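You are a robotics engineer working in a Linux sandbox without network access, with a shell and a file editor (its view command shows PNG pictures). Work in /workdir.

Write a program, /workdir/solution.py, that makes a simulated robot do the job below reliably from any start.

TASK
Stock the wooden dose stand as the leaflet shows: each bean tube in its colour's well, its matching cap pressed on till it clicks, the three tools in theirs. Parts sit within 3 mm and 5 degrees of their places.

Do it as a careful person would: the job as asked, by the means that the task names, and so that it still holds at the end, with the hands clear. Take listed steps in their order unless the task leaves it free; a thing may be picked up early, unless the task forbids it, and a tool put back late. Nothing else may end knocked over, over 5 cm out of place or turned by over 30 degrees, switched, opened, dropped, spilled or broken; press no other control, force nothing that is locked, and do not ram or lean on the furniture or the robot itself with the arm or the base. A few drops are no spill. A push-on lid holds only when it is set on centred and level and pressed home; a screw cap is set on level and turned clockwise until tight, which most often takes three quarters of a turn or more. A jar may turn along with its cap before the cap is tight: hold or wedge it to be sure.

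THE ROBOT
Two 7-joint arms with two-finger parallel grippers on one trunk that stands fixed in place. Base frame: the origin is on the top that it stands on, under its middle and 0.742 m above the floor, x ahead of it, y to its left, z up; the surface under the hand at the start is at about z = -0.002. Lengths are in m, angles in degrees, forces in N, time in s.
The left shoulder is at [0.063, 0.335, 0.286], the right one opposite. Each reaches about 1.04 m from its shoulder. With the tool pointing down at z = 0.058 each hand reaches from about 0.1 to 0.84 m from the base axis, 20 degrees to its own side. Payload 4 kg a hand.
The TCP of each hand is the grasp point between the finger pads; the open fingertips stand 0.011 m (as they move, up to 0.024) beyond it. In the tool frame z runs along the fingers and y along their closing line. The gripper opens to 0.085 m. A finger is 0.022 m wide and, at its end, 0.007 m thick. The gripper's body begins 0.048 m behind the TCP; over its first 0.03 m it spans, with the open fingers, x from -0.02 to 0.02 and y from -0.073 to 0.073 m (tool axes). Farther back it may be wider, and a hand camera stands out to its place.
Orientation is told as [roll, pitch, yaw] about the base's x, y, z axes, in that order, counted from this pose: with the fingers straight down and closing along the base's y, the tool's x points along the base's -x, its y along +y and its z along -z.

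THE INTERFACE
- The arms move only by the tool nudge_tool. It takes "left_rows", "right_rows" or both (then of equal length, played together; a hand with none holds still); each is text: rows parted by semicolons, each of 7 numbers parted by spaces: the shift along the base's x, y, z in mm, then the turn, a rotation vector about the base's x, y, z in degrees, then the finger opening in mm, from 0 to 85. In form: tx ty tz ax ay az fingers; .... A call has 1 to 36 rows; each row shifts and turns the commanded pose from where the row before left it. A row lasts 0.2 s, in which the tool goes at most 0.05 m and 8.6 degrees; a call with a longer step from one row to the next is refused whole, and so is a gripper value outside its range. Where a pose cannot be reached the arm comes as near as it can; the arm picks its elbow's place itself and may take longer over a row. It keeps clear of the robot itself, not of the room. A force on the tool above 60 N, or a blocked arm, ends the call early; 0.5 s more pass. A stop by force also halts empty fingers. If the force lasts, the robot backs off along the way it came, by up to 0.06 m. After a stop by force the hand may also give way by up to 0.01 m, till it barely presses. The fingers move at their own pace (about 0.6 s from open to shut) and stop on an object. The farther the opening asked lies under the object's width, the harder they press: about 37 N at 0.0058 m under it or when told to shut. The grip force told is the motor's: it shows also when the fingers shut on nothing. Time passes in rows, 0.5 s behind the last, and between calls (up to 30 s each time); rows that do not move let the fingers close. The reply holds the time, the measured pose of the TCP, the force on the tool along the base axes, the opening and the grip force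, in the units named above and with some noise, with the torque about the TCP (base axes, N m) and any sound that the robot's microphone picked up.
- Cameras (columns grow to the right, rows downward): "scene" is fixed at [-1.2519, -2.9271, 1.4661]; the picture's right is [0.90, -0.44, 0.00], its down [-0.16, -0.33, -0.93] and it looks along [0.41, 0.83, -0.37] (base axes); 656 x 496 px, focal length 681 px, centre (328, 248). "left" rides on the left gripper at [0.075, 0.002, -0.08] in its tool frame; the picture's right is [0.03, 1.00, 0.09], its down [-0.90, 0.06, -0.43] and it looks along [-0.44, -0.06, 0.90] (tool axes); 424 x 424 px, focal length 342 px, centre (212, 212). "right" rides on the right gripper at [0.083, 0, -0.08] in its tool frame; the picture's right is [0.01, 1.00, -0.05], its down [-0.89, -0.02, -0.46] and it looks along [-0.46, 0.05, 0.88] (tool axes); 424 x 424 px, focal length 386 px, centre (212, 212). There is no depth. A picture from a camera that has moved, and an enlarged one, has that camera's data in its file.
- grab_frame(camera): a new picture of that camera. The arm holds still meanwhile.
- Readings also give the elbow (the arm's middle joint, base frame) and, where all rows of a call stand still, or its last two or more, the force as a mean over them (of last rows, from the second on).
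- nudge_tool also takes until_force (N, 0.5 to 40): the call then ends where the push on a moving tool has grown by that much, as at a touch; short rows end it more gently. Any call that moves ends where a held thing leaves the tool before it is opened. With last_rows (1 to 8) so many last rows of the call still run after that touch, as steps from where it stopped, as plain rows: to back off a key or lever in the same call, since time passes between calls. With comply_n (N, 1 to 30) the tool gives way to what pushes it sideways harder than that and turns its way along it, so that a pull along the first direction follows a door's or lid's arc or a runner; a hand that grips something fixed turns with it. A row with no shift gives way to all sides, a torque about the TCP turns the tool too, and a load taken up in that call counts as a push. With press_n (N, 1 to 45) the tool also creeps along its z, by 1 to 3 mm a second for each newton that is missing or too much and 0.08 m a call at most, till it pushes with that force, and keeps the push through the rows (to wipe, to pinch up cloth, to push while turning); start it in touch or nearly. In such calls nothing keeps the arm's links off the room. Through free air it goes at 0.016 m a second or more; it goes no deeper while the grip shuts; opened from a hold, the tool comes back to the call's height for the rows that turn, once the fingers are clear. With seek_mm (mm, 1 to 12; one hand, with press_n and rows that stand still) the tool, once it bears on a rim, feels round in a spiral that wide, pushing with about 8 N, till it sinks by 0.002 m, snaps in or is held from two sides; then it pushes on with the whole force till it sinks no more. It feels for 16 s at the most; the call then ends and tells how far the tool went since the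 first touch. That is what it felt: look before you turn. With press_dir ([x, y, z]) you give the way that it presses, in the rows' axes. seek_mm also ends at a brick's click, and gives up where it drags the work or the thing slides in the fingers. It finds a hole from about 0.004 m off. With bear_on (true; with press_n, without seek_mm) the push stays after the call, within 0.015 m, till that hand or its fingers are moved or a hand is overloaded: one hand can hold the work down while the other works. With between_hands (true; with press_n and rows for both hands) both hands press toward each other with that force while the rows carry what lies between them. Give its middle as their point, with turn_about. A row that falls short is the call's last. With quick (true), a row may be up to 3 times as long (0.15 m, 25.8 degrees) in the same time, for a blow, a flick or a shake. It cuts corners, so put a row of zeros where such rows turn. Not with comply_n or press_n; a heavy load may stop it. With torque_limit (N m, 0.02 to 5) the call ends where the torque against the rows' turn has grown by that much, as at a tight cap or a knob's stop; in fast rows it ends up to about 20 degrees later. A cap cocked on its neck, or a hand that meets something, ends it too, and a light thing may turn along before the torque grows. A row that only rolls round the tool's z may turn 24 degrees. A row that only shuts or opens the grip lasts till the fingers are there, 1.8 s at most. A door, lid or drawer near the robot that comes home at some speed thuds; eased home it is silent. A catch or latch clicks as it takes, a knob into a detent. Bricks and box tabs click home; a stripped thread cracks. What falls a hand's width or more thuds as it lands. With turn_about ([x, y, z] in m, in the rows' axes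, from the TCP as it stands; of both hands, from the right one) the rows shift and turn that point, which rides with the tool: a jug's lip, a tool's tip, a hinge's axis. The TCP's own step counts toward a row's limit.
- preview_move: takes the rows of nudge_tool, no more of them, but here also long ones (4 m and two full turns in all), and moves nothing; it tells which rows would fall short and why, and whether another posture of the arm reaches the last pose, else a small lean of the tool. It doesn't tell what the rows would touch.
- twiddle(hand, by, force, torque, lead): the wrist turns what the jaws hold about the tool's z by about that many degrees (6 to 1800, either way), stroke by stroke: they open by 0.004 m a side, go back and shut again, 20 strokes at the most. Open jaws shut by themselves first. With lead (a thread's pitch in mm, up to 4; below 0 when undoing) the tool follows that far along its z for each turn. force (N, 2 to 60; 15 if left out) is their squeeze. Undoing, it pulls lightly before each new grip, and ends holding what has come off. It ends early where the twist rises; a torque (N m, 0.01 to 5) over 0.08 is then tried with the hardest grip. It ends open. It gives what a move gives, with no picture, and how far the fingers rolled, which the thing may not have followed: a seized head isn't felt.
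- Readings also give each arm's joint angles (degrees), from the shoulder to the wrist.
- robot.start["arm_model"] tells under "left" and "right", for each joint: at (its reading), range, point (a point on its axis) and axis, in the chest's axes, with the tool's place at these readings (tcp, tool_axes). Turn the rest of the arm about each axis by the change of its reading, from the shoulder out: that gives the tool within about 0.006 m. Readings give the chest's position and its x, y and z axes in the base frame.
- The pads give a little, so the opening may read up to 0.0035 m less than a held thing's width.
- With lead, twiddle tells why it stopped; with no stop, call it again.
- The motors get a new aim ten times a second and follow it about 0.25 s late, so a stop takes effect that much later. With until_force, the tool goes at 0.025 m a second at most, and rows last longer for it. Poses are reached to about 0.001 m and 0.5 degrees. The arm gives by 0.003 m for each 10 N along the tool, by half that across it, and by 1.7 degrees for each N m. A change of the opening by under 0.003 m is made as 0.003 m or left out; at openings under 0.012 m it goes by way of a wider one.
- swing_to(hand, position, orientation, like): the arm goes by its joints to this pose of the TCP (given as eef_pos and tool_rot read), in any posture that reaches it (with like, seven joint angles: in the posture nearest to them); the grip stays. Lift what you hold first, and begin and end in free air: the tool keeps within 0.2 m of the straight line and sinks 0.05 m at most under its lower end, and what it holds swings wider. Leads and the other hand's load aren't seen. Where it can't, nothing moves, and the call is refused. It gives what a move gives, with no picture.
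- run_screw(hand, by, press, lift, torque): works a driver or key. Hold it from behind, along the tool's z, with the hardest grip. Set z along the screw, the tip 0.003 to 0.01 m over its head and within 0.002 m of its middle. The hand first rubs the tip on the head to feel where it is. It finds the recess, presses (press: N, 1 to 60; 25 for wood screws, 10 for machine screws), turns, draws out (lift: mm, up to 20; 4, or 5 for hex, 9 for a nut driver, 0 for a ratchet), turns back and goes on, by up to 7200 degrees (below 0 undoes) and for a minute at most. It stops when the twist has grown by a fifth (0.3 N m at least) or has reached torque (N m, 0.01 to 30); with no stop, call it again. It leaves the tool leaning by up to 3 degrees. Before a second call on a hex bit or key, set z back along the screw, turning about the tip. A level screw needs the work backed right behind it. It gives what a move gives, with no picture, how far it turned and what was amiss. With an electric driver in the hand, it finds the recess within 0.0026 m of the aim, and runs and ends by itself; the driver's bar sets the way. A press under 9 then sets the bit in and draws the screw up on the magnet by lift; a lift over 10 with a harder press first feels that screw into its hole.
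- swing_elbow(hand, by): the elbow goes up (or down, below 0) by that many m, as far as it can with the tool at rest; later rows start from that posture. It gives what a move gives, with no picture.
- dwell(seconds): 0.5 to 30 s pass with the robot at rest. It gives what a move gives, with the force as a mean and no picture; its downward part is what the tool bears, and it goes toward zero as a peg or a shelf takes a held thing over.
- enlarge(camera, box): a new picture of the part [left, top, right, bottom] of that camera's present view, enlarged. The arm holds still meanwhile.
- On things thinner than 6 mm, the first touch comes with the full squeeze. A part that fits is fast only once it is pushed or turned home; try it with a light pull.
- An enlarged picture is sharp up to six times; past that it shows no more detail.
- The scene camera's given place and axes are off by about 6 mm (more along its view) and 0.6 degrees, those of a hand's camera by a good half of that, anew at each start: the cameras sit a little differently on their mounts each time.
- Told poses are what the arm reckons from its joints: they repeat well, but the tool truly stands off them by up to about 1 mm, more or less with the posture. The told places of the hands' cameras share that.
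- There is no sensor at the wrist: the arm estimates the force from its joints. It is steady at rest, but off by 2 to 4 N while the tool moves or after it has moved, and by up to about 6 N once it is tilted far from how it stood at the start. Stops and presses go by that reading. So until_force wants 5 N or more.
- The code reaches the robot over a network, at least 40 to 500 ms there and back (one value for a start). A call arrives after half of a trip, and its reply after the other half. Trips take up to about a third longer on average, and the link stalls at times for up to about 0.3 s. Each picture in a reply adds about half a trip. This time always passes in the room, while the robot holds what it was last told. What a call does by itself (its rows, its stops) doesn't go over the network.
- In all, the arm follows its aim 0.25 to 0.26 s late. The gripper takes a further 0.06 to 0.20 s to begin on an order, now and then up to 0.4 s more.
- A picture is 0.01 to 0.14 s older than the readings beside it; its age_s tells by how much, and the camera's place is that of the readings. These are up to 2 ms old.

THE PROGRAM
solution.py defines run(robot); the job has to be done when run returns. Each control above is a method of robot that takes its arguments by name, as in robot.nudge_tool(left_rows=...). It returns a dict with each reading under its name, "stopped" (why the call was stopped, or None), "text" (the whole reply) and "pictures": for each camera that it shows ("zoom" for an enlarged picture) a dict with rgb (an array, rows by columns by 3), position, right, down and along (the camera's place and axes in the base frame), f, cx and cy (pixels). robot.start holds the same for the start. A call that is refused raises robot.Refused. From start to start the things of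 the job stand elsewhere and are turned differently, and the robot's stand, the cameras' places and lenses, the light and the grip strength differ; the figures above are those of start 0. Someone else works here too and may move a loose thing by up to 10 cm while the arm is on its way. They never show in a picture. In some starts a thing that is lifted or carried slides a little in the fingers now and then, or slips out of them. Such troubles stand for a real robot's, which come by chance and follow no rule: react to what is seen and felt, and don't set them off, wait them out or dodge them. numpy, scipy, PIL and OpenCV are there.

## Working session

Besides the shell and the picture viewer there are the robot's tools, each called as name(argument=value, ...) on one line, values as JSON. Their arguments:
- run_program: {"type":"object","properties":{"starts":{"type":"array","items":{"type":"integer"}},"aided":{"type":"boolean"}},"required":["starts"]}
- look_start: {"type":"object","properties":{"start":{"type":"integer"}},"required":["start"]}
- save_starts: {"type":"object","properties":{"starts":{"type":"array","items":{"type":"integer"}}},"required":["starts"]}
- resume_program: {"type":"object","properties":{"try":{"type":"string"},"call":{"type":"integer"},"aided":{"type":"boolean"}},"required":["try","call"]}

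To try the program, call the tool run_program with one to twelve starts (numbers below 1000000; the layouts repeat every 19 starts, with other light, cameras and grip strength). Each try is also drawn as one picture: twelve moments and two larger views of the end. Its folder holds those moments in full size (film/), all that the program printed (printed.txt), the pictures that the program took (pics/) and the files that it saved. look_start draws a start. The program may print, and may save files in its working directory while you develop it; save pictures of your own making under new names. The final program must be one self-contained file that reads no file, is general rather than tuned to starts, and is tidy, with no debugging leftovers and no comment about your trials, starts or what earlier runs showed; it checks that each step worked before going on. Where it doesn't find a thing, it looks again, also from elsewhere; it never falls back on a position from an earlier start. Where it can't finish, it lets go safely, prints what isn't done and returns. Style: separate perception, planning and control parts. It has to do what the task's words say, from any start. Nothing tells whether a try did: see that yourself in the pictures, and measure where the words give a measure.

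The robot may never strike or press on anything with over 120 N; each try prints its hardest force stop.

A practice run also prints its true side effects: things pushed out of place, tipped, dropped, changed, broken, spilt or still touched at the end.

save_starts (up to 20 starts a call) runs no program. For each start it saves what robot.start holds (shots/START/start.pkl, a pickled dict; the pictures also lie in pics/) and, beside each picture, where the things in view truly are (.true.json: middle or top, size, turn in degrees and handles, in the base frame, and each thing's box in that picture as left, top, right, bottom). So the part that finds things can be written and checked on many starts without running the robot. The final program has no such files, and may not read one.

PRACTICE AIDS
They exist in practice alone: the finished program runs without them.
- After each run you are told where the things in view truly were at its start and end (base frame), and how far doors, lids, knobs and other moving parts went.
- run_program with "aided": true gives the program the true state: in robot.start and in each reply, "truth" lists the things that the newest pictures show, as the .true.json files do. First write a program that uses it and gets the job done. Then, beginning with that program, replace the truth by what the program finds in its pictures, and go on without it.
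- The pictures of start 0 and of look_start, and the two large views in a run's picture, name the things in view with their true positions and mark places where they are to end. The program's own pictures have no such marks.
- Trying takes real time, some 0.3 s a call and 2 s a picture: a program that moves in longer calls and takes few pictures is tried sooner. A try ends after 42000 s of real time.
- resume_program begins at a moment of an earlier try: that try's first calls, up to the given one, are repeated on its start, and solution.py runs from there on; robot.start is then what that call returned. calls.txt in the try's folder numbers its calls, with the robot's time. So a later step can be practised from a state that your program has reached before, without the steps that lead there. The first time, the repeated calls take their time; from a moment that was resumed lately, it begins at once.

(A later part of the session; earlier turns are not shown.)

View /workdir/dev/s.png

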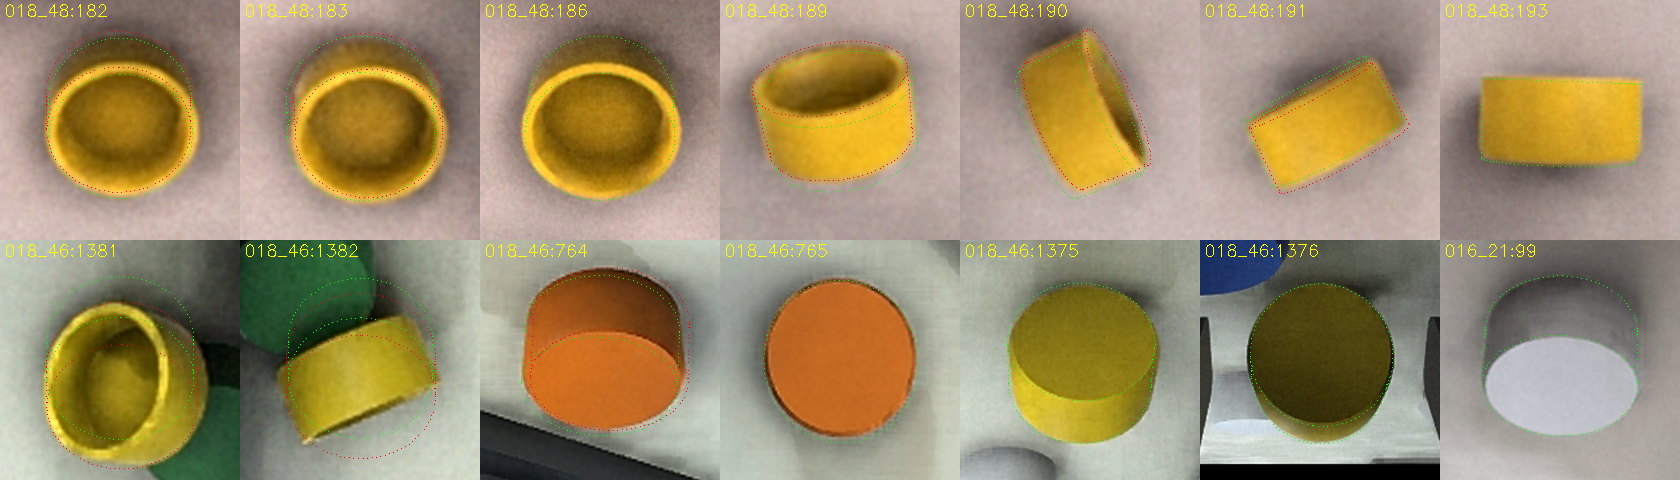

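```bash
cd /workdir && wc -l src/*.py dev/*.py && df -h . && ls runs
```

```text
   196 src/10_geometry.py
   160 src/15_kit.py
   120 src/20_perception.py
   154 src/21_stand.py
    98 src/22_room.py
   261 src/23_parts.py
    16 src/24_clutter.py
   188 src/25_scene.py
   161 src/30_planning.py
   230 src/31_transfer.py
   158 src/40_control.py
   370 src/50_job.py
    20 dev/cal.py
    28 dev/close.py
    13 dev/cmp.py
     6 dev/cover.py
    11 dev/ed.py
    21 dev/elbow_run.py
     7 dev/ep.py
     9 dev/eps_t.py
    20 dev/follow_t.py
    25 dev/inhand.py
    12 dev/ins.py
    39 dev/lib0.py
     7 dev/lite.py
   123 dev/load.py
    63 dev/meas.py
    11 dev/mkeps.py
    17 dev/mont.py
   122 dev/phys_run.py
    24 dev/plan2.py
    29 dev/plantest.py
    28 dev/prof.py
     6 dev/room.py
    17 dev/scene_t.py
    15 dev/sheet.py
    10 dev/show.py
    15 dev/sm.py
    14 dev/srch.py
    22 dev/stand_t.py
    31 dev/survey_run.py
   123 dev/wrap.py
  3000 total
Filesystem      Size  Used Avail Use% Mounted on
/dev/vda        252G  5.6G   76G   7% /
002_start1
003_start0
004_start0
006_start0
007_start0
008_start5
009_start0
009_start11
009_start12
009_start14
009_start16
009_start4
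009_start5
009_start6
013_start0
014_start20
014_start21
014_start25
014_start28
014_start32
014_start33
014_start34
014_start35
015_start0
016_start20
016_start21
016_start33
017_start40
017_start41
017_start43
017_start44
018_start45
018_start46
018_start47
018_start48
```

```bash
cd /workdir && cat src/10_geometry.py src/15_kit.py
```

```text
"""Stock the dose stand with its bean tubes, their caps and the three tools.

The file has five parts: geometry and the shapes of the kit, perception, planning, control, and
the job that ties them together. Lengths are in metres and angles in radians; poses are 4 x 4
matrices in the base frame, and most functions take stacks of them.
"""
import itertools
import re
from contextlib import contextmanager
from dataclasses import dataclass, replace
from functools import cached_property, lru_cache

import cv2
import numpy as np
from scipy import ndimage
from scipy.spatial import cKDTree
from scipy.spatial.transform import Rotation

# ==================================================================================================
# Geometry
# ==================================================================================================

MM = 0.001
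DEG = np.pi / 180
UP = np.array([0.0, 0.0, 1.0])
FINGERS_DOWN = np.diag([-1.0, 1.0, -1.0])
HANDS = ("left", "right")


def norm(vectors):
    return np.sqrt(dot(vectors, vectors))


def dot(first, second):
    return np.einsum("...i,...i->...", first, second)


def largest(vectors):
    return np.maximum(np.maximum(vectors[..., 0], vectors[..., 1]), vectors[..., 2])


def unit(vectors):
    return vectors / np.maximum(norm(vectors), 1e-9)[..., None]


def wrap(angle):
    return (angle + np.pi) % (2 * np.pi) - np.pi


def heading(angle):
    """The level unit vector at this angle from the base's x."""
    return np.stack([np.cos(angle), np.sin(angle), np.zeros_like(angle)], axis=-1)


def bearing(vectors):
    return np.arctan2(vectors[..., 1], vectors[..., 0])


def angle_between(first, second):
    return np.arccos(np.clip(dot(unit(first), unit(second)), -1, 1))


def angle_about(axis, first, second):
    return np.arctan2(dot(np.cross(first, second), axis), dot(first, second))


def circle(axis, count=12):
    """Unit vectors all round an axis."""
    around = heading(np.linspace(0, 2 * np.pi, count, endpoint=False))
    return around[:, :2] @ np.linalg.svd(axis[None])[2][1:]


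def lattice(*axes):
    """All combinations of the given values, one to a row."""
    return np.stack(np.meshgrid(*axes, indexing="ij"), axis=-1).reshape(-1, len(axes))


def frame(rotation=np.eye(3), position=(0.0, 0.0, 0.0)):
    position = np.asarray(position, float)
    pose = np.zeros(np.broadcast_shapes(rotation.shape[:-2], position.shape[:-1]) + (4, 4))
    pose[..., :3, :3] = rotation
    pose[..., :3, 3] = position
    pose[..., 3, 3] = 1
    return pose


def turned(yaw, pitch=0.0):
    """The rotation by a pitch about y and then a yaw about z."""
    yaw, pitch = np.broadcast_arrays(yaw, pitch)
    angles = np.stack([pitch, yaw], axis=-1).reshape(-1, 2)
    return Rotation.from_euler("yz", angles).as_matrix().reshape(yaw.shape + (3, 3))


def tool_pose(position, yaw, tilt=0.0):
    """A tool pose with a level closing line; the camera looks along the heading of the yaw."""
    return frame(turned(yaw, tilt) @ FINGERS_DOWN, position)


def yaw_and_tilt(pose):
    yaw = bearing(pose[..., :3, 1]) - np.pi / 2
    fingers = pose[..., :3, 2]
    return yaw, np.arctan2(-dot(fingers, heading(yaw)), -fingers[..., 2])


def shifted(pose, shift):
    return frame(position=shift) @ pose


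def transform(pose, points):
    return points @ np.swapaxes(pose[..., :3, :3], -1, -2) + pose[..., None, :3, 3]


def rotation_between(start, end):
    """The rotation vector, in base axes, that turns one pose into the other."""
    return Rotation.from_matrix(end[:3, :3] @ start[:3, :3].T).as_rotvec()


@dataclass(eq=False)
class Rod:
    """A solid cylinder between two points."""
    start: np.ndarray
    end: np.ndarray
    radius: float

    def distance(self, points):
        axis = unit(self.end - self.start)
        offset = points - (self.start + self.end) / 2
        along = offset @ axis
        across = np.sqrt(np.maximum(dot(offset, offset) - along ** 2, 0)) - self.radius
        beyond = np.abs(along) - norm(self.end - self.start) / 2
        return (np.hypot(np.maximum(across, 0), np.maximum(beyond, 0))
                + np.minimum(np.maximum(across, beyond), 0))

    def points(self):
        """Points on both rims."""
        rim = self.radius * circle(self.end - self.start)
        return np.vstack([self.start + rim, self.end + rim])


@dataclass(eq=False)
class Block:
    """A solid box between two corners, given in the frame of its pose."""
    pose: np.ndarray
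    low: tuple
    high: tuple

    def distance(self, points):
        local = (points - self.pose[:3, 3]) @ self.pose[:3, :3]
        beyond = np.maximum(np.subtract(self.low, local), np.subtract(local, self.high))
        return norm(np.maximum(beyond, 0)) + np.minimum(largest(beyond), 0)

    def points(self, step=np.inf):
        """Points on the surface, at most this far apart; by default the corners."""
        counts = np.maximum(np.ceil(np.subtract(self.high, self.low) / step), 1).astype(int)
        share = lattice(*(np.linspace(0, 1, count + 1) for count in counts))
        share = share[((share == 0) | (share == 1)).any(axis=1)]
        return transform(self.pose, self.low + share * np.subtract(self.high, self.low))


class Cloud:
    """Things of unknown shape, as the points that they fill."""

    def __init__(self, points, radius):
        self.tree = cKDTree(points)
        self.radius = radius

    def distance(self, points):
        return self.tree.query(points, distance_upper_bound=0.12)[0] - self.radius

    def without(self, solid):
        return Cloud(self.tree.data[solid.distance(self.tree.data) > 0.02], self.radius)


def finger_reach(opening):
    """How far the fingertips stand beyond the TCP; they swing forward on links as they shut."""
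    return np.sqrt(0.0571 ** 2 - (opening / 2 - 0.0049) ** 2) - 0.0327


def finger_blocks(opening):
    """The pads, finger ends and links of both fingers, in the tool frame."""
    tip, pad = finger_reach(opening), opening / 2
    knuckle, root = np.array([0, pad + 0.031, tip - 0.045]), np.array([0, 0.070, -0.070])
    link = unit(root - knuckle)
    link_pose = frame(np.column_stack([[1, 0, 0], link, np.cross([1, 0, 0], link)]), knuckle)
    blocks = []
    for side in (frame(), frame(turned(np.pi))):
        blocks += [
            Block(side, (-0.011, pad, tip - 0.007), (0.011, pad + 0.0075, tip)),
            Block(side, (-0.0115, pad, tip - 0.040), (0.0115, pad + 0.0145, tip - 0.007)),
            Block(side, (-0.018, pad, tip - 0.060), (0.018, pad + 0.013, tip - 0.039)),
            Block(side, (-0.0135, pad, tip - 0.055), (0.0135, pad + 0.027, tip - 0.041)),
            Block(side @ link_pose, (-0.0135, 0, -0.014), (0.0135, norm(root - knuckle), 0)),
        ]
    return blocks


# ==================================================================================================
# The kit, at its nominal size; the true size is measured on the stand
# ==================================================================================================

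# The materials that parts are known by, the most telling first, and how much of each shows clearly.
CUE_LEVELS = {"label": 0.5, "plastic": 0.85, "black": 0.9, "beans": 0.85, "wood": 0.5, "metal": 0.95}


@dataclass(frozen=True)
class Shape:
    """A kind of round part."""
    name: str
    sections: tuple       # each: material, bottom, top, lower radius, upper radius, in mm
    grip_height: float    # where it is pinched
    grip_depth: float     # how far the fingertips reach past that point
    seat_height: float    # where its foot ends up, from the stand's top
    seat_depth: float     # how far it slides into its seat
    clear_score: float    # what it scores in pictures that show it well

    @cached_property
    def profile(self):
        return np.array([section[1:] for section in self.sections]) * MM

    @cached_property
    def materials(self):
        return [section[0] for section in self.sections]

    @cached_property
    def cues(self):
        return [material for material in CUE_LEVELS if material in self.materials]

    @cached_property
    def cue_height(self):
        return self.profile[self.materials.index(self.cues[0]), :2].mean()

    @cached_property
    def height(self):
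        return self.profile[:, 1].max()

    @cached_property
    def radius(self):
        return self.profile[:, 2:].max()

    @cached_property
    def is_slender(self):
        return self.height > 4 * self.radius

    def radius_at(self, height):
        return max(np.interp(height, row[:2], row[2:], 0, 0) for row in self.profile)


TUBE = Shape("tube", (("glass", 0, 46.7, 13.2, 13.3), ("beans", 4, 46.7, 10.7, 10.7),
                      ("label", 46.7, 72.1, 13.5, 13.5), ("beans", 72.1, 90.5, 10.8, 10.8),
                      ("glass", 72.1, 100.4, 13.4, 13.0)), 0.083, 0.014, -0.028, 0.028, 0.64)
CAP = Shape("cap", (("plastic", 0, 16.1, 16.7, 15.8),), 0.009, 0.007, 0.062, 0.0095, 0.78)
MISTER = Shape("mister", (("metal", 0, 56.7, 8.55, 8.55), ("metal", 56.7, 67.3, 7.25, 7.2),
                          ("black", 67.3, 79.8, 5.6, 5.35)), 0.051, 0.005, -0.0265, 0.0265, 0.5)
BRUSH = Shape("brush", (("wood", 0, 68.7, 6.1, 6.1), ("metal", 68.7, 80.1, 6.5, 6.3),
                        ("black", 80.1, 105.2, 6.0, 8.2)), 0.075, 0.012, -0.0265, 0.0265, 0.54)
FUNNEL = Shape("funnel", (("metal", 0, 20.7, 11.05, 11.05), ("metal", 20.7, 35.7, 11.05, 23.8),
                          ("metal", 35.7, 47.5, 23.8, 23.8), ("hollow", 0, 20.7, 9.3, 9.3),
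                          ("hollow", 20.7, 36.6, 9.3, 22.1), ("hollow", 36.6, 47.5, 22.1, 22.1)),
               0.042, 0.007, -0.017, 0.017, 0.7)
CAP_BORE = 0.0135

COLOURS = ("red", "orange", "yellow", "green", "blue", "purple", "white")
WHITE = COLOURS.index("white")

# The leaflet's steps, as shape and well: each row's tubes and then their caps, at last the tools.
STEPS = ([(shape, well) for row in (range(5), (5, 6)) for shape in (TUBE, CAP) for well in row]
         + [(FUNNEL, 9), (BRUSH, 8), (MISTER, 7)])

STAND_HEIGHT = 0.0412
STAND_CORNERS = np.array([[-0.07345, -0.14315, -STAND_HEIGHT], [0.0601, 0.14315, 0.0]])
WELLS = lattice([0.03155, -0.03155], 0.0545 * np.arange(2, -3, -1), [0.0])
WELL_RADII = np.array([14.0] * 7 + [9.05, 6.6, 11.45]) * MM
RING_RADIUS = 0.0206


@dataclass
class Stand:
    """The dose stand: the middle of its top, with x toward the back row."""
    pose: np.ndarray
    scale: float = 1.0

    @property
    def wells(self):
        return transform(self.pose, WELLS * self.scale)

    @property
    def rings(self):
        """Points on the coloured ring round each tube's well."""
        return self.wells[:len(COLOURS), None] + 0.85 * RING_RADIUS * self.scale * circle(UP, 18)

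    @property
    def table_height(self):
        return self.pose[2, 3] - STAND_HEIGHT * self.scale

    @property
    def block(self):
        return Block(self.pose, *STAND_CORNERS * self.scale)

    def seat(self, shape, well):
        """The part as it is to stand in the end."""
        foot = self.wells[well] + shape.seat_height * self.scale * UP
        return Part(shape, self.scale, foot, UP, well)


@dataclass(eq=False)
class Part:
    """A part where it was last seen: the middle of its foot, and its axis from foot to top."""
    shape: Shape
    scale: float
    foot: np.ndarray
    axis: np.ndarray
    well: int

    def __getitem__(self, index):
        return replace(self, foot=self.foot[index], axis=self.axis[index])

    def at(self, height):
        """The point on the axis at this nominal height."""
        return self.foot + height * self.scale * self.axis

    @property
    def step(self):
        return self.shape, self.well

    @property
    def grip(self):
        return self.at(self.shape.grip_height)

    @property
    def middle(self):
        return self.at(self.shape.height / 2)

    @property
    def top(self):
        return self.at(self.shape.height)

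    @property
    def radius(self):
        return self.shape.radius * self.scale

    @property
    def rod(self):
        return Rod(self.foot, self.top, self.radius)

    @property
    def on_end(self):
        return abs(self.axis[2]) > np.cos(7 * DEG)

    def moved(self, pose):
        return replace(self, foot=pose[:3, :3] @ self.foot + pose[:3, 3],
                       axis=pose[:3, :3] @ self.axis)

    def distance_to(self, other):
        return np.maximum(norm(self.foot - other.foot), norm(self.top - other.top))
```

```bash
cd /workdir && cat src/20_perception.py src/21_stand.py src/22_room.py
```

```text
# ==================================================================================================
# Perception
# ==================================================================================================

def sample(image, pixels):
    """The image's values at these pixels, interpolated; zero outside of it."""
    flat = pixels.reshape(-1, 2).astype(np.float32)
    padded = np.vstack([flat, np.zeros((1024 - len(flat) % 1024, 2), np.float32)])
    values = cv2.remap(image, padded.reshape(-1, 1024, 2), None, cv2.INTER_LINEAR)
    values = values.reshape((-1,) + image.shape[2:])[:len(flat)]
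    return values.reshape(pixels.shape[:-1] + image.shape[2:])


def blur(image, sigma):
    return cv2.GaussianBlur(image, (0, 0), sigma)


def ramp(values, low, high):
    """Zero at low, one at high, and level beyond them."""
    return np.clip((values - low) / (high - low), 0, 1)


def camera_pose(picture):
    axes = np.column_stack([picture["right"], picture["down"], picture["along"]])
    return frame(Rotation.from_matrix(axes).as_matrix(), picture["position"])


class View:
    """A picture from a hand's camera, and where the camera was."""

    def __init__(self, picture, hand, mount, opening):
        self.hand = hand
        self.rgb = np.asarray(picture["rgb"], np.float32)
        self.focal = picture["f"]
        self.centre = np.array([picture["cx"], picture["cy"]]) - 0.5
        self.told = self.pose = camera_pose(picture)
        self.edge_fields = {}
        self.open = np.zeros(self.rgb.shape[:2], np.float32)
        self.open[3:-3, 3:-3] = 1
        tool = self.told @ np.linalg.inv(mount)
        self.open *= 1 - self.silhouette(replace(block, pose=tool @ block.pose)
                                         for block in finger_blocks(opening))

    @property
    def eye(self):
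        return self.pose[:3, 3]

    @cached_property
    def smooth(self):
        return blur(self.rgb, 0.8)

    @cached_property
    def shade(self):
        """The brightness of each pixel against that of the bright things around it."""
        grey = self.smooth.mean(axis=-1)
        size = 0.15 * self.focal / max(self.eye[2] - 0.05, 0.15)
        around = ndimage.percentile_filter(grey[6::12, 6::12], 80, size=int(size / 12))
        return grey / (cv2.resize(blur(around, 1), grey.shape[::-1]) + 1)

    @cached_property
    def gradients(self):
        tones = np.log(self.smooth + 25)
        return [cv2.Sobel(tones, -1, *order, scale=1 / 8) for order in ((1, 0), (0, 1))]

    def silhouette(self, solids):
        image = np.zeros(self.rgb.shape[:2], np.float32)
        for solid in solids:
            corners = self.project(solid.points()).astype(np.int32)
            cv2.fillConvexPoly(image, cv2.convexHull(corners), 1)
        return image

    def project(self, points):
        local = (points - self.eye) @ self.pose[:3, :3]
        return self.centre + self.focal * local[..., :2] / np.maximum(local[..., 2:], 0.01)

    def pixel_size(self, point):
        return max((point - self.eye) @ self.pose[:3, 2], 0.01) / self.focal

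    def shows(self, points):
        return sample(self.open, self.project(points)) > 0.99

    def colours(self, points):
        return sample(self.rgb, self.project(points))

    def edge_field(self, reach):
        """At each pixel the doubled direction of the edge within reach, as long as it is distinct."""
        if reach not in self.edge_fields:
            gx, gy = self.gradients
            xx, xy, yy = (blur(dot(a, b), reach) for a, b in ((gx, gx), (gx, gy), (gy, gy)))
            floor = 0.012 ** 2 + 3 * np.quantile(xx + yy, 0.3)
            self.edge_fields[reach] = np.dstack([yy - xx, -2 * xy]) / (xx + yy + floor)[..., None]
        return self.edge_fields[reach]

    def edge_support(self, points, tangents, reach=1):
        """From -1 to 1: how well an edge runs along each tangent."""
        pixels = self.project(points)
        u, v = np.moveaxis(self.project(points + MM * tangents) - pixels, -1, 0)
        cosine, sine = np.moveaxis(sample(self.edge_field(reach), pixels), -1, 0)
        return (cosine * (u * u - v * v) + sine * 2 * u * v) / (u * u + v * v + 1e-9)

    def edge_offsets(self, points, tangents, window):
        """The direction across each expected edge, how far off it is seen, and how distinctly."""
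        across = unit(np.cross(tangents, points - self.eye))
        pixel = self.pixel_size(points.mean(axis=0))
        steps = np.linspace(-1, 1, 41) * max(window, 2.5 * pixel)
        lines = points[:, None] + steps[:, None] * across[:, None]
        values = sum(self.colours(lines + slide * pixel * tangents[:, None])
                     for slide in (-2, -1, 0, 1, 2)) / 5
        sigma = max(1.0, 0.8 * pixel / (steps[1] - steps[0]))
        slopes = ndimage.gaussian_filter1d(values, sigma, 1, order=1, mode="nearest")
        slope = norm(slopes / (values.mean(axis=1, keepdims=True) + 25))
        contrast = slope * max(sigma, 1.4 * pixel / (steps[1] - steps[0])) * 2.5
        peaks = slope == ndimage.maximum_filter1d(slope, 3, 1)
        peaks[:, [0, 1, -2, -1]] = False
        merit = peaks * contrast / (contrast + 0.25) * np.exp(-(steps / steps[-1]) ** 2)
        best, rows = merit.argmax(axis=1), np.arange(len(points))
        distinct = ramp(contrast[rows, best], 0.03, 0.3) * peaks[rows, best]
        return across, steps[best], distinct * self.shows(lines[rows, best])


def in_sight(points, eye, solids, steps=24):
    """Whether the eye's way to each point is free of these solids, tried in so many steps."""
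    shape, points = points.shape[:-1], points.reshape(-1, 3)
    lengths = 1.5 * MM + 0.3 * np.linspace(0, 1, steps) ** 2
    ways = points + np.minimum.outer(lengths, norm(eye - points))[..., None] * unit(eye - points)
    extent = norm(points - points[:1]).max(initial=0)
    free = np.ones(len(points), bool)
    for solid in solids:
        close = ways[(solid.distance(ways[:, :1]) <= extent).any(axis=1)]
        if len(close):
            free &= (solid.distance(close) > 0).all(axis=0)
    return free.reshape(shape)


def robust_step(jacobian, offsets, weights, tolerance, spread, taken):
    """The parameter step that explains the offsets; all steps together stay near the spread."""
    step = np.zeros(jacobian.shape[1])
    for widening in (4, 2, 1, 1):
        trust = weights / (1 + ((offsets - jacobian @ step) / (tolerance * widening)) ** 2)
        weighted = jacobian.T * trust / MM ** 2
        step = np.linalg.solve(weighted @ jacobian + np.diag(spread ** -2.0),
                               weighted @ offsets - taken / spread ** 2)
    return step


def overlay(views, points):
    """The median colour of these points over the views that show them; NaN where none does."""
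    layers = np.sort([np.where(view.shows(points)[..., None], view.colours(points), np.nan)
                      for view in views], axis=0)
    middle = np.isfinite(layers).sum(axis=0, keepdims=True) // 2
    return np.take_along_axis(layers, middle, axis=0)[0]


def level_grid(area, step, height):
    xs, ys = (np.arange(low, high + step / 2, step) for low, high in area)
    return lattice(xs, ys, [height]).reshape(len(xs), len(ys), 3)


WORK_AREA = ((-0.04, 0.8), (-0.6, 0.62))


def find_stand(views):
    """Matches the pattern of dark wells on the table as seen from above; None if there is none."""
    step = 2.5 * MM
    grid = level_grid(WORK_AREA, step, STAND_HEIGHT - 4 * MM)
    above = overlay(views, grid).max(axis=-1)
    above = np.log(np.nan_to_num(above, nan=np.nanmedian(above)) + 15)
    above -= blur(above, 6)
    patch = level_grid(((-0.15, 0.15),) * 2, step, 0.0)
    best, stand = 0.45, None
    for yaw in np.arange(-180, 180, 2) * DEG:
        gaps = norm(patch[:, :, None] - WELLS @ turned(yaw).T) - WELL_RADII
        pattern = ramp(gaps.min(axis=-1), -step, step).astype(np.float32)
        pattern -= blur(pattern, 6)
        match = cv2.filter2D(above, -1, pattern)
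        energy = cv2.filter2D(above ** 2, -1, (gaps.min(axis=-1) < 0.02).astype(np.float32))
        match /= np.sqrt((np.maximum(energy, 0) + 10) * np.sum(pattern ** 2))
        if match.max() > best:
            best = match.max()
            stand = Stand(frame(turned(yaw), grid.reshape(-1, 3)[match.argmax()]))
    return stand


def well_outline(stand):
    """Points and tangents on the edges of the coloured rings and of the plain wells."""
    radii = np.where(np.arange(len(WELLS)) < len(COLOURS), RING_RADIUS, WELL_RADII) * stand.scale
    around = circle(UP, 48)
    points = np.vstack([well + radius * around for well, radius in zip(stand.wells, radii)])
    return points, np.tile(np.cross(UP, around), (len(WELLS), 1))


def stand_jacobian(stand, points, across):
    """How edges move with the stand's x, y, yaw, height and size."""
    lever = points - stand.pose[:3, 3]
    return np.column_stack([across[:, :2], np.cross(lever, across)[:, 2], across[:, 2],
                            dot(lever, across)])


def stepped_stand(stand, x, y, yaw, height=0.0, growth=0.0):
    return Stand(frame(turned(yaw) @ stand.pose[:3, :3], stand.pose[:3, 3] + (x, y, height)),
                 stand.scale * (1 + growth))


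def stand_outline(stand, view, solids):
    """The edges of the wells and of the stand's top that a view shows past the solids."""
    points, tangents = (list(column) for column in well_outline(stand))
    corners = stand.block.points()[[1, 5, 7, 3]]
    for start, end in zip(corners, np.roll(corners, -1, axis=0)):
        if np.cross(end - start, view.eye - start)[2] > 0:
            points.extend(np.linspace(start, end, int(norm(end - start) / (4 * MM))))
            tangents += [unit(end - start)] * (len(points) - len(tangents))
    points, tangents = np.array(points), np.array(tangents)
    seen = view.shows(points) & in_sight(points, view.eye, solids)
    return points[seen], tangents[seen]


def match_stand(stand, views, solids, span):
    """The place within this span at which the views bear out the stand's edges best."""
    step = 3 * max(view.pixel_size(stand.pose[:3, 3]) for view in views)
    offsets = step * np.arange(-int(span / step), int(span / step) + 1)
    shifts, yaws = lattice(offsets, offsets, [0.0]), offsets / STAND_CORNERS[1, 1]
    support = -4 * np.hypot.outer(offsets, norm(shifts)) / span
    for view in views:
        points, tangents = stand_outline(stand, view, solids)
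        for row, turn in zip(support, turned(yaws)):
            places = stand.pose[:3, 3] + (points - stand.pose[:3, 3]) @ turn.T + shifts[:, None]
            row += view.edge_support(places, tangents @ turn.T, 1.5).sum(axis=1)
    turn, shift = np.unravel_index(support.argmax(), support.shape)
    return stepped_stand(stand, *shifts[shift, :2], yaws[turn])


def fit_stand(stand, views, solids):
    """Shifts and turns the stand a little, till its edges lie on those in the views."""
    spread, taken = np.array([2 * MM, 2 * MM, DEG]), np.zeros(3)
    for window in np.array([3, 2, 1.5, 1]) * MM:
        rows = [np.zeros((0, 5))]
        for view in views:
            points, tangents = stand_outline(stand, view, solids)
            if len(points):
                across, offsets, weights = view.edge_offsets(points, tangents, window)
                jacobian = stand_jacobian(stand, points, across)[:, :3]
                rows.append(np.column_stack([jacobian, offsets, weights]))
        rows = np.vstack(rows)
        step = robust_step(rows[:, :3], rows[:, 3], rows[:, 4] / 2, window / 3, spread, taken)
        taken += step
        stand = stepped_stand(stand, *step)
    return stand


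def calibrate(views, stand):
    """Fits the stand and each camera's error to all views; corrects the views' poses."""
    spread = np.r_[0.02, 0.02, 0.1, 0.001 * MM, 0.05, np.tile([4 * MM] * 3 + [0.4 * DEG] * 3, 2)]
    taken = np.zeros(len(spread))
    for window in np.array([7, 6, 5, 4, 3, 3, 2, 2]) * MM:
        rows = []
        for view in (view for view in views if view.shows(stand.wells).sum() >= 3):
            points, tangents = well_outline(stand)
            across, offsets, weights = view.edge_offsets(points, tangents, window)
            camera = np.zeros((len(points), len(HANDS), 2, 3))
            motion = np.stack([across, np.cross(points - view.eye, across)], axis=1)
            camera[:, HANDS.index(view.hand)] = -motion @ view.pose[:3, :3]
            rows.append(np.column_stack([stand_jacobian(stand, points, across),
                                         camera.reshape(len(points), -1), offsets, weights]))
        rows = np.vstack(rows)
        step = robust_step(rows[:, :-2], rows[:, -2], rows[:, -1] / 5, window / 3, spread, taken)
        taken += step
        stand = stepped_stand(stand, *step[:5])
        errors = {hand: frame(Rotation.from_rotvec(error[3:]).as_matrix(), error[:3])
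                  for hand, error in zip(HANDS, taken[5:].reshape(-1, 6))}
        for view in views:
            view.pose = view.told @ errors[view.hand]
    return stand, errors


LEAFLET_LEAN = 30 * DEG
LEAFLET_ASPECT = 0.73
LEAFLET_PROP = 0.12
HOLDER_SIZE = np.array([0.268, 0.103, 0.023])
HOLDER_DEPTH = 0.017
ROOM_YAWS = np.arange(-20, 20.1, 0.5) * DEG


def shared_support(views, points, tangent):
    """How well the views that show each point agree on an edge through it."""
    shown = np.array([view.shows(points) for view in views])
    support = np.array([view.edge_support(points, tangent) for view in views])
    return (support * shown).sum(axis=0) / (shown.sum(axis=0) + 0.5)


class EdgeMap:
    """The edges on a level plane that run roughly along the base's x, or along its y."""

    STEP = 0.002
    AREA = ((-0.1, 1.0), (-0.7, 0.8))

    def __init__(self, views, height):
        self.grid = level_grid(self.AREA, self.STEP, height)
        self.xs, self.ys = self.grid[:, 0, 0], self.grid[0, :, 1]
        self.support = np.dstack([shared_support(views, self.grid, tangent)
                                  for tangent in np.eye(3)[:2]]).astype(np.float32)

    def turned(self, yaw):
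        """Both maps over the axes of a frame that is turned by the yaw."""
        cells = (self.grid @ turned(yaw).T - self.grid[0, 0]) / self.STEP
        return np.moveaxis(sample(self.support, cells[..., 1::-1]), -1, 0)


def within(values, low, high):
    return (values >= low) & (values <= high)


def find_corner(edges):
    """The frame at the table's far left corner, along whose two edges the walls stand."""
    found = []
    for yaw in ROOM_YAWS:
        along_x, along_y = edges.turned(yaw)
        left = along_x[within(edges.xs, 0.12, 0.66)].mean(axis=0) * (edges.ys > 0.35)
        y = edges.ys[left.argmax()]
        far = along_y[:, within(edges.ys, y - 0.2, y)].mean(axis=1) * (edges.xs > 0.62)
        found.append((2 * left.max() + far.max(), yaw, edges.xs[far.argmax()], y))
    _, yaw, x, y = max(found)
    return frame(turned(yaw)) @ frame(position=(x, y, edges.grid[0, 0, 2]))


def find_leaflet(views, edges, stand):
    """The card that leans behind the stand: first the line of its foot, then its two sides."""
    found = []
    for yaw in ROOM_YAWS:
        x, y, _ = stand.pose[:3, 3] @ turned(yaw)
        runs = ndimage.uniform_filter1d(edges.turned(yaw)[1], int(0.38 / edges.STEP), axis=1)
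        foot = runs[:, within(edges.ys, y - 0.2, y + 0.2)].max(axis=1)
        foot *= within(edges.xs, x + 0.09, x + 0.3)
        found.append((foot.max(), yaw, edges.xs[foot.argmax()]))
    _, yaw, x = max(found)
    card = frame(turned(yaw)) @ frame(turned(0, LEAFLET_LEAN), (x, 0, stand.table_height))
    face = transform(card, lattice([0.0], edges.ys, np.linspace(0.01, 0.25, 40)))
    sides = shared_support(views, face, card[:3, 2]).reshape(len(edges.ys), -1).mean(axis=1)
    pairs = (sides + sides[:, None]) * within(edges.ys - edges.ys[:, None], 0.36, 0.48)
    right, left = edges.ys[list(np.unravel_index(pairs.argmax(), pairs.shape))]
    return Block(card, (0, right, 0), (LEAFLET_PROP, left, LEAFLET_ASPECT * (left - right)))


def find_next_leaflet(views, leaflet):
    """Another job's card in line with the leaflet, by its left side; a list of one, or of none."""
    ys = leaflet.low[1] - np.arange(0.08, 0.4, 2 * MM)
    face = lattice(np.arange(-10, 11, 2) * MM, ys, np.linspace(0.005, 0.15, 16))
    sides = shared_support(views, transform(leaflet.pose, face), leaflet.pose[:3, 2])
    sides = sides.reshape(-1, len(ys), 16).mean(axis=2).max(axis=0)
    return [Block(leaflet.pose, (-0.01, left - 0.45, 0), (LEAFLET_PROP, left, 0.33))
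            for left in ys[sides > max(0.8 * sides.max(), 0.35)][:1]]


def find_holder(views, stand):
    """The grey block in which the tools wait; a list of one, or of none."""
    size = HOLDER_SIZE * stand.scale
    edges = EdgeMap(views, stand.table_height + size[2])
    length, width = np.round(size[:2] / 2 / edges.STEP).astype(int)
    best, holder = 0.3, []
    for yaw in ROOM_YAWS[::2]:
        along_x, along_y = (blur(support, 1) for support in edges.turned(yaw))
        sides = ndimage.uniform_filter1d(along_x, 2 * length, axis=0)
        ends = ndimage.uniform_filter1d(along_y, 2 * width, axis=1)
        match = sum(np.roll(sides, way * width, 1) + np.roll(ends, way * length, 0)
                    for way in (-1, 1)) / 4
        match *= stand.block.distance(edges.grid @ turned(yaw).T) > size[1] / 3
        if match.max() > best:
            best = match.max()
            pose = frame(turned(yaw)) @ frame(position=edges.grid.reshape(-1, 3)[match.argmax()])
            holder = [Block(pose, size * (-0.5, -0.5, -1), size * (0.5, 0.5, 0))]
    return holder
```

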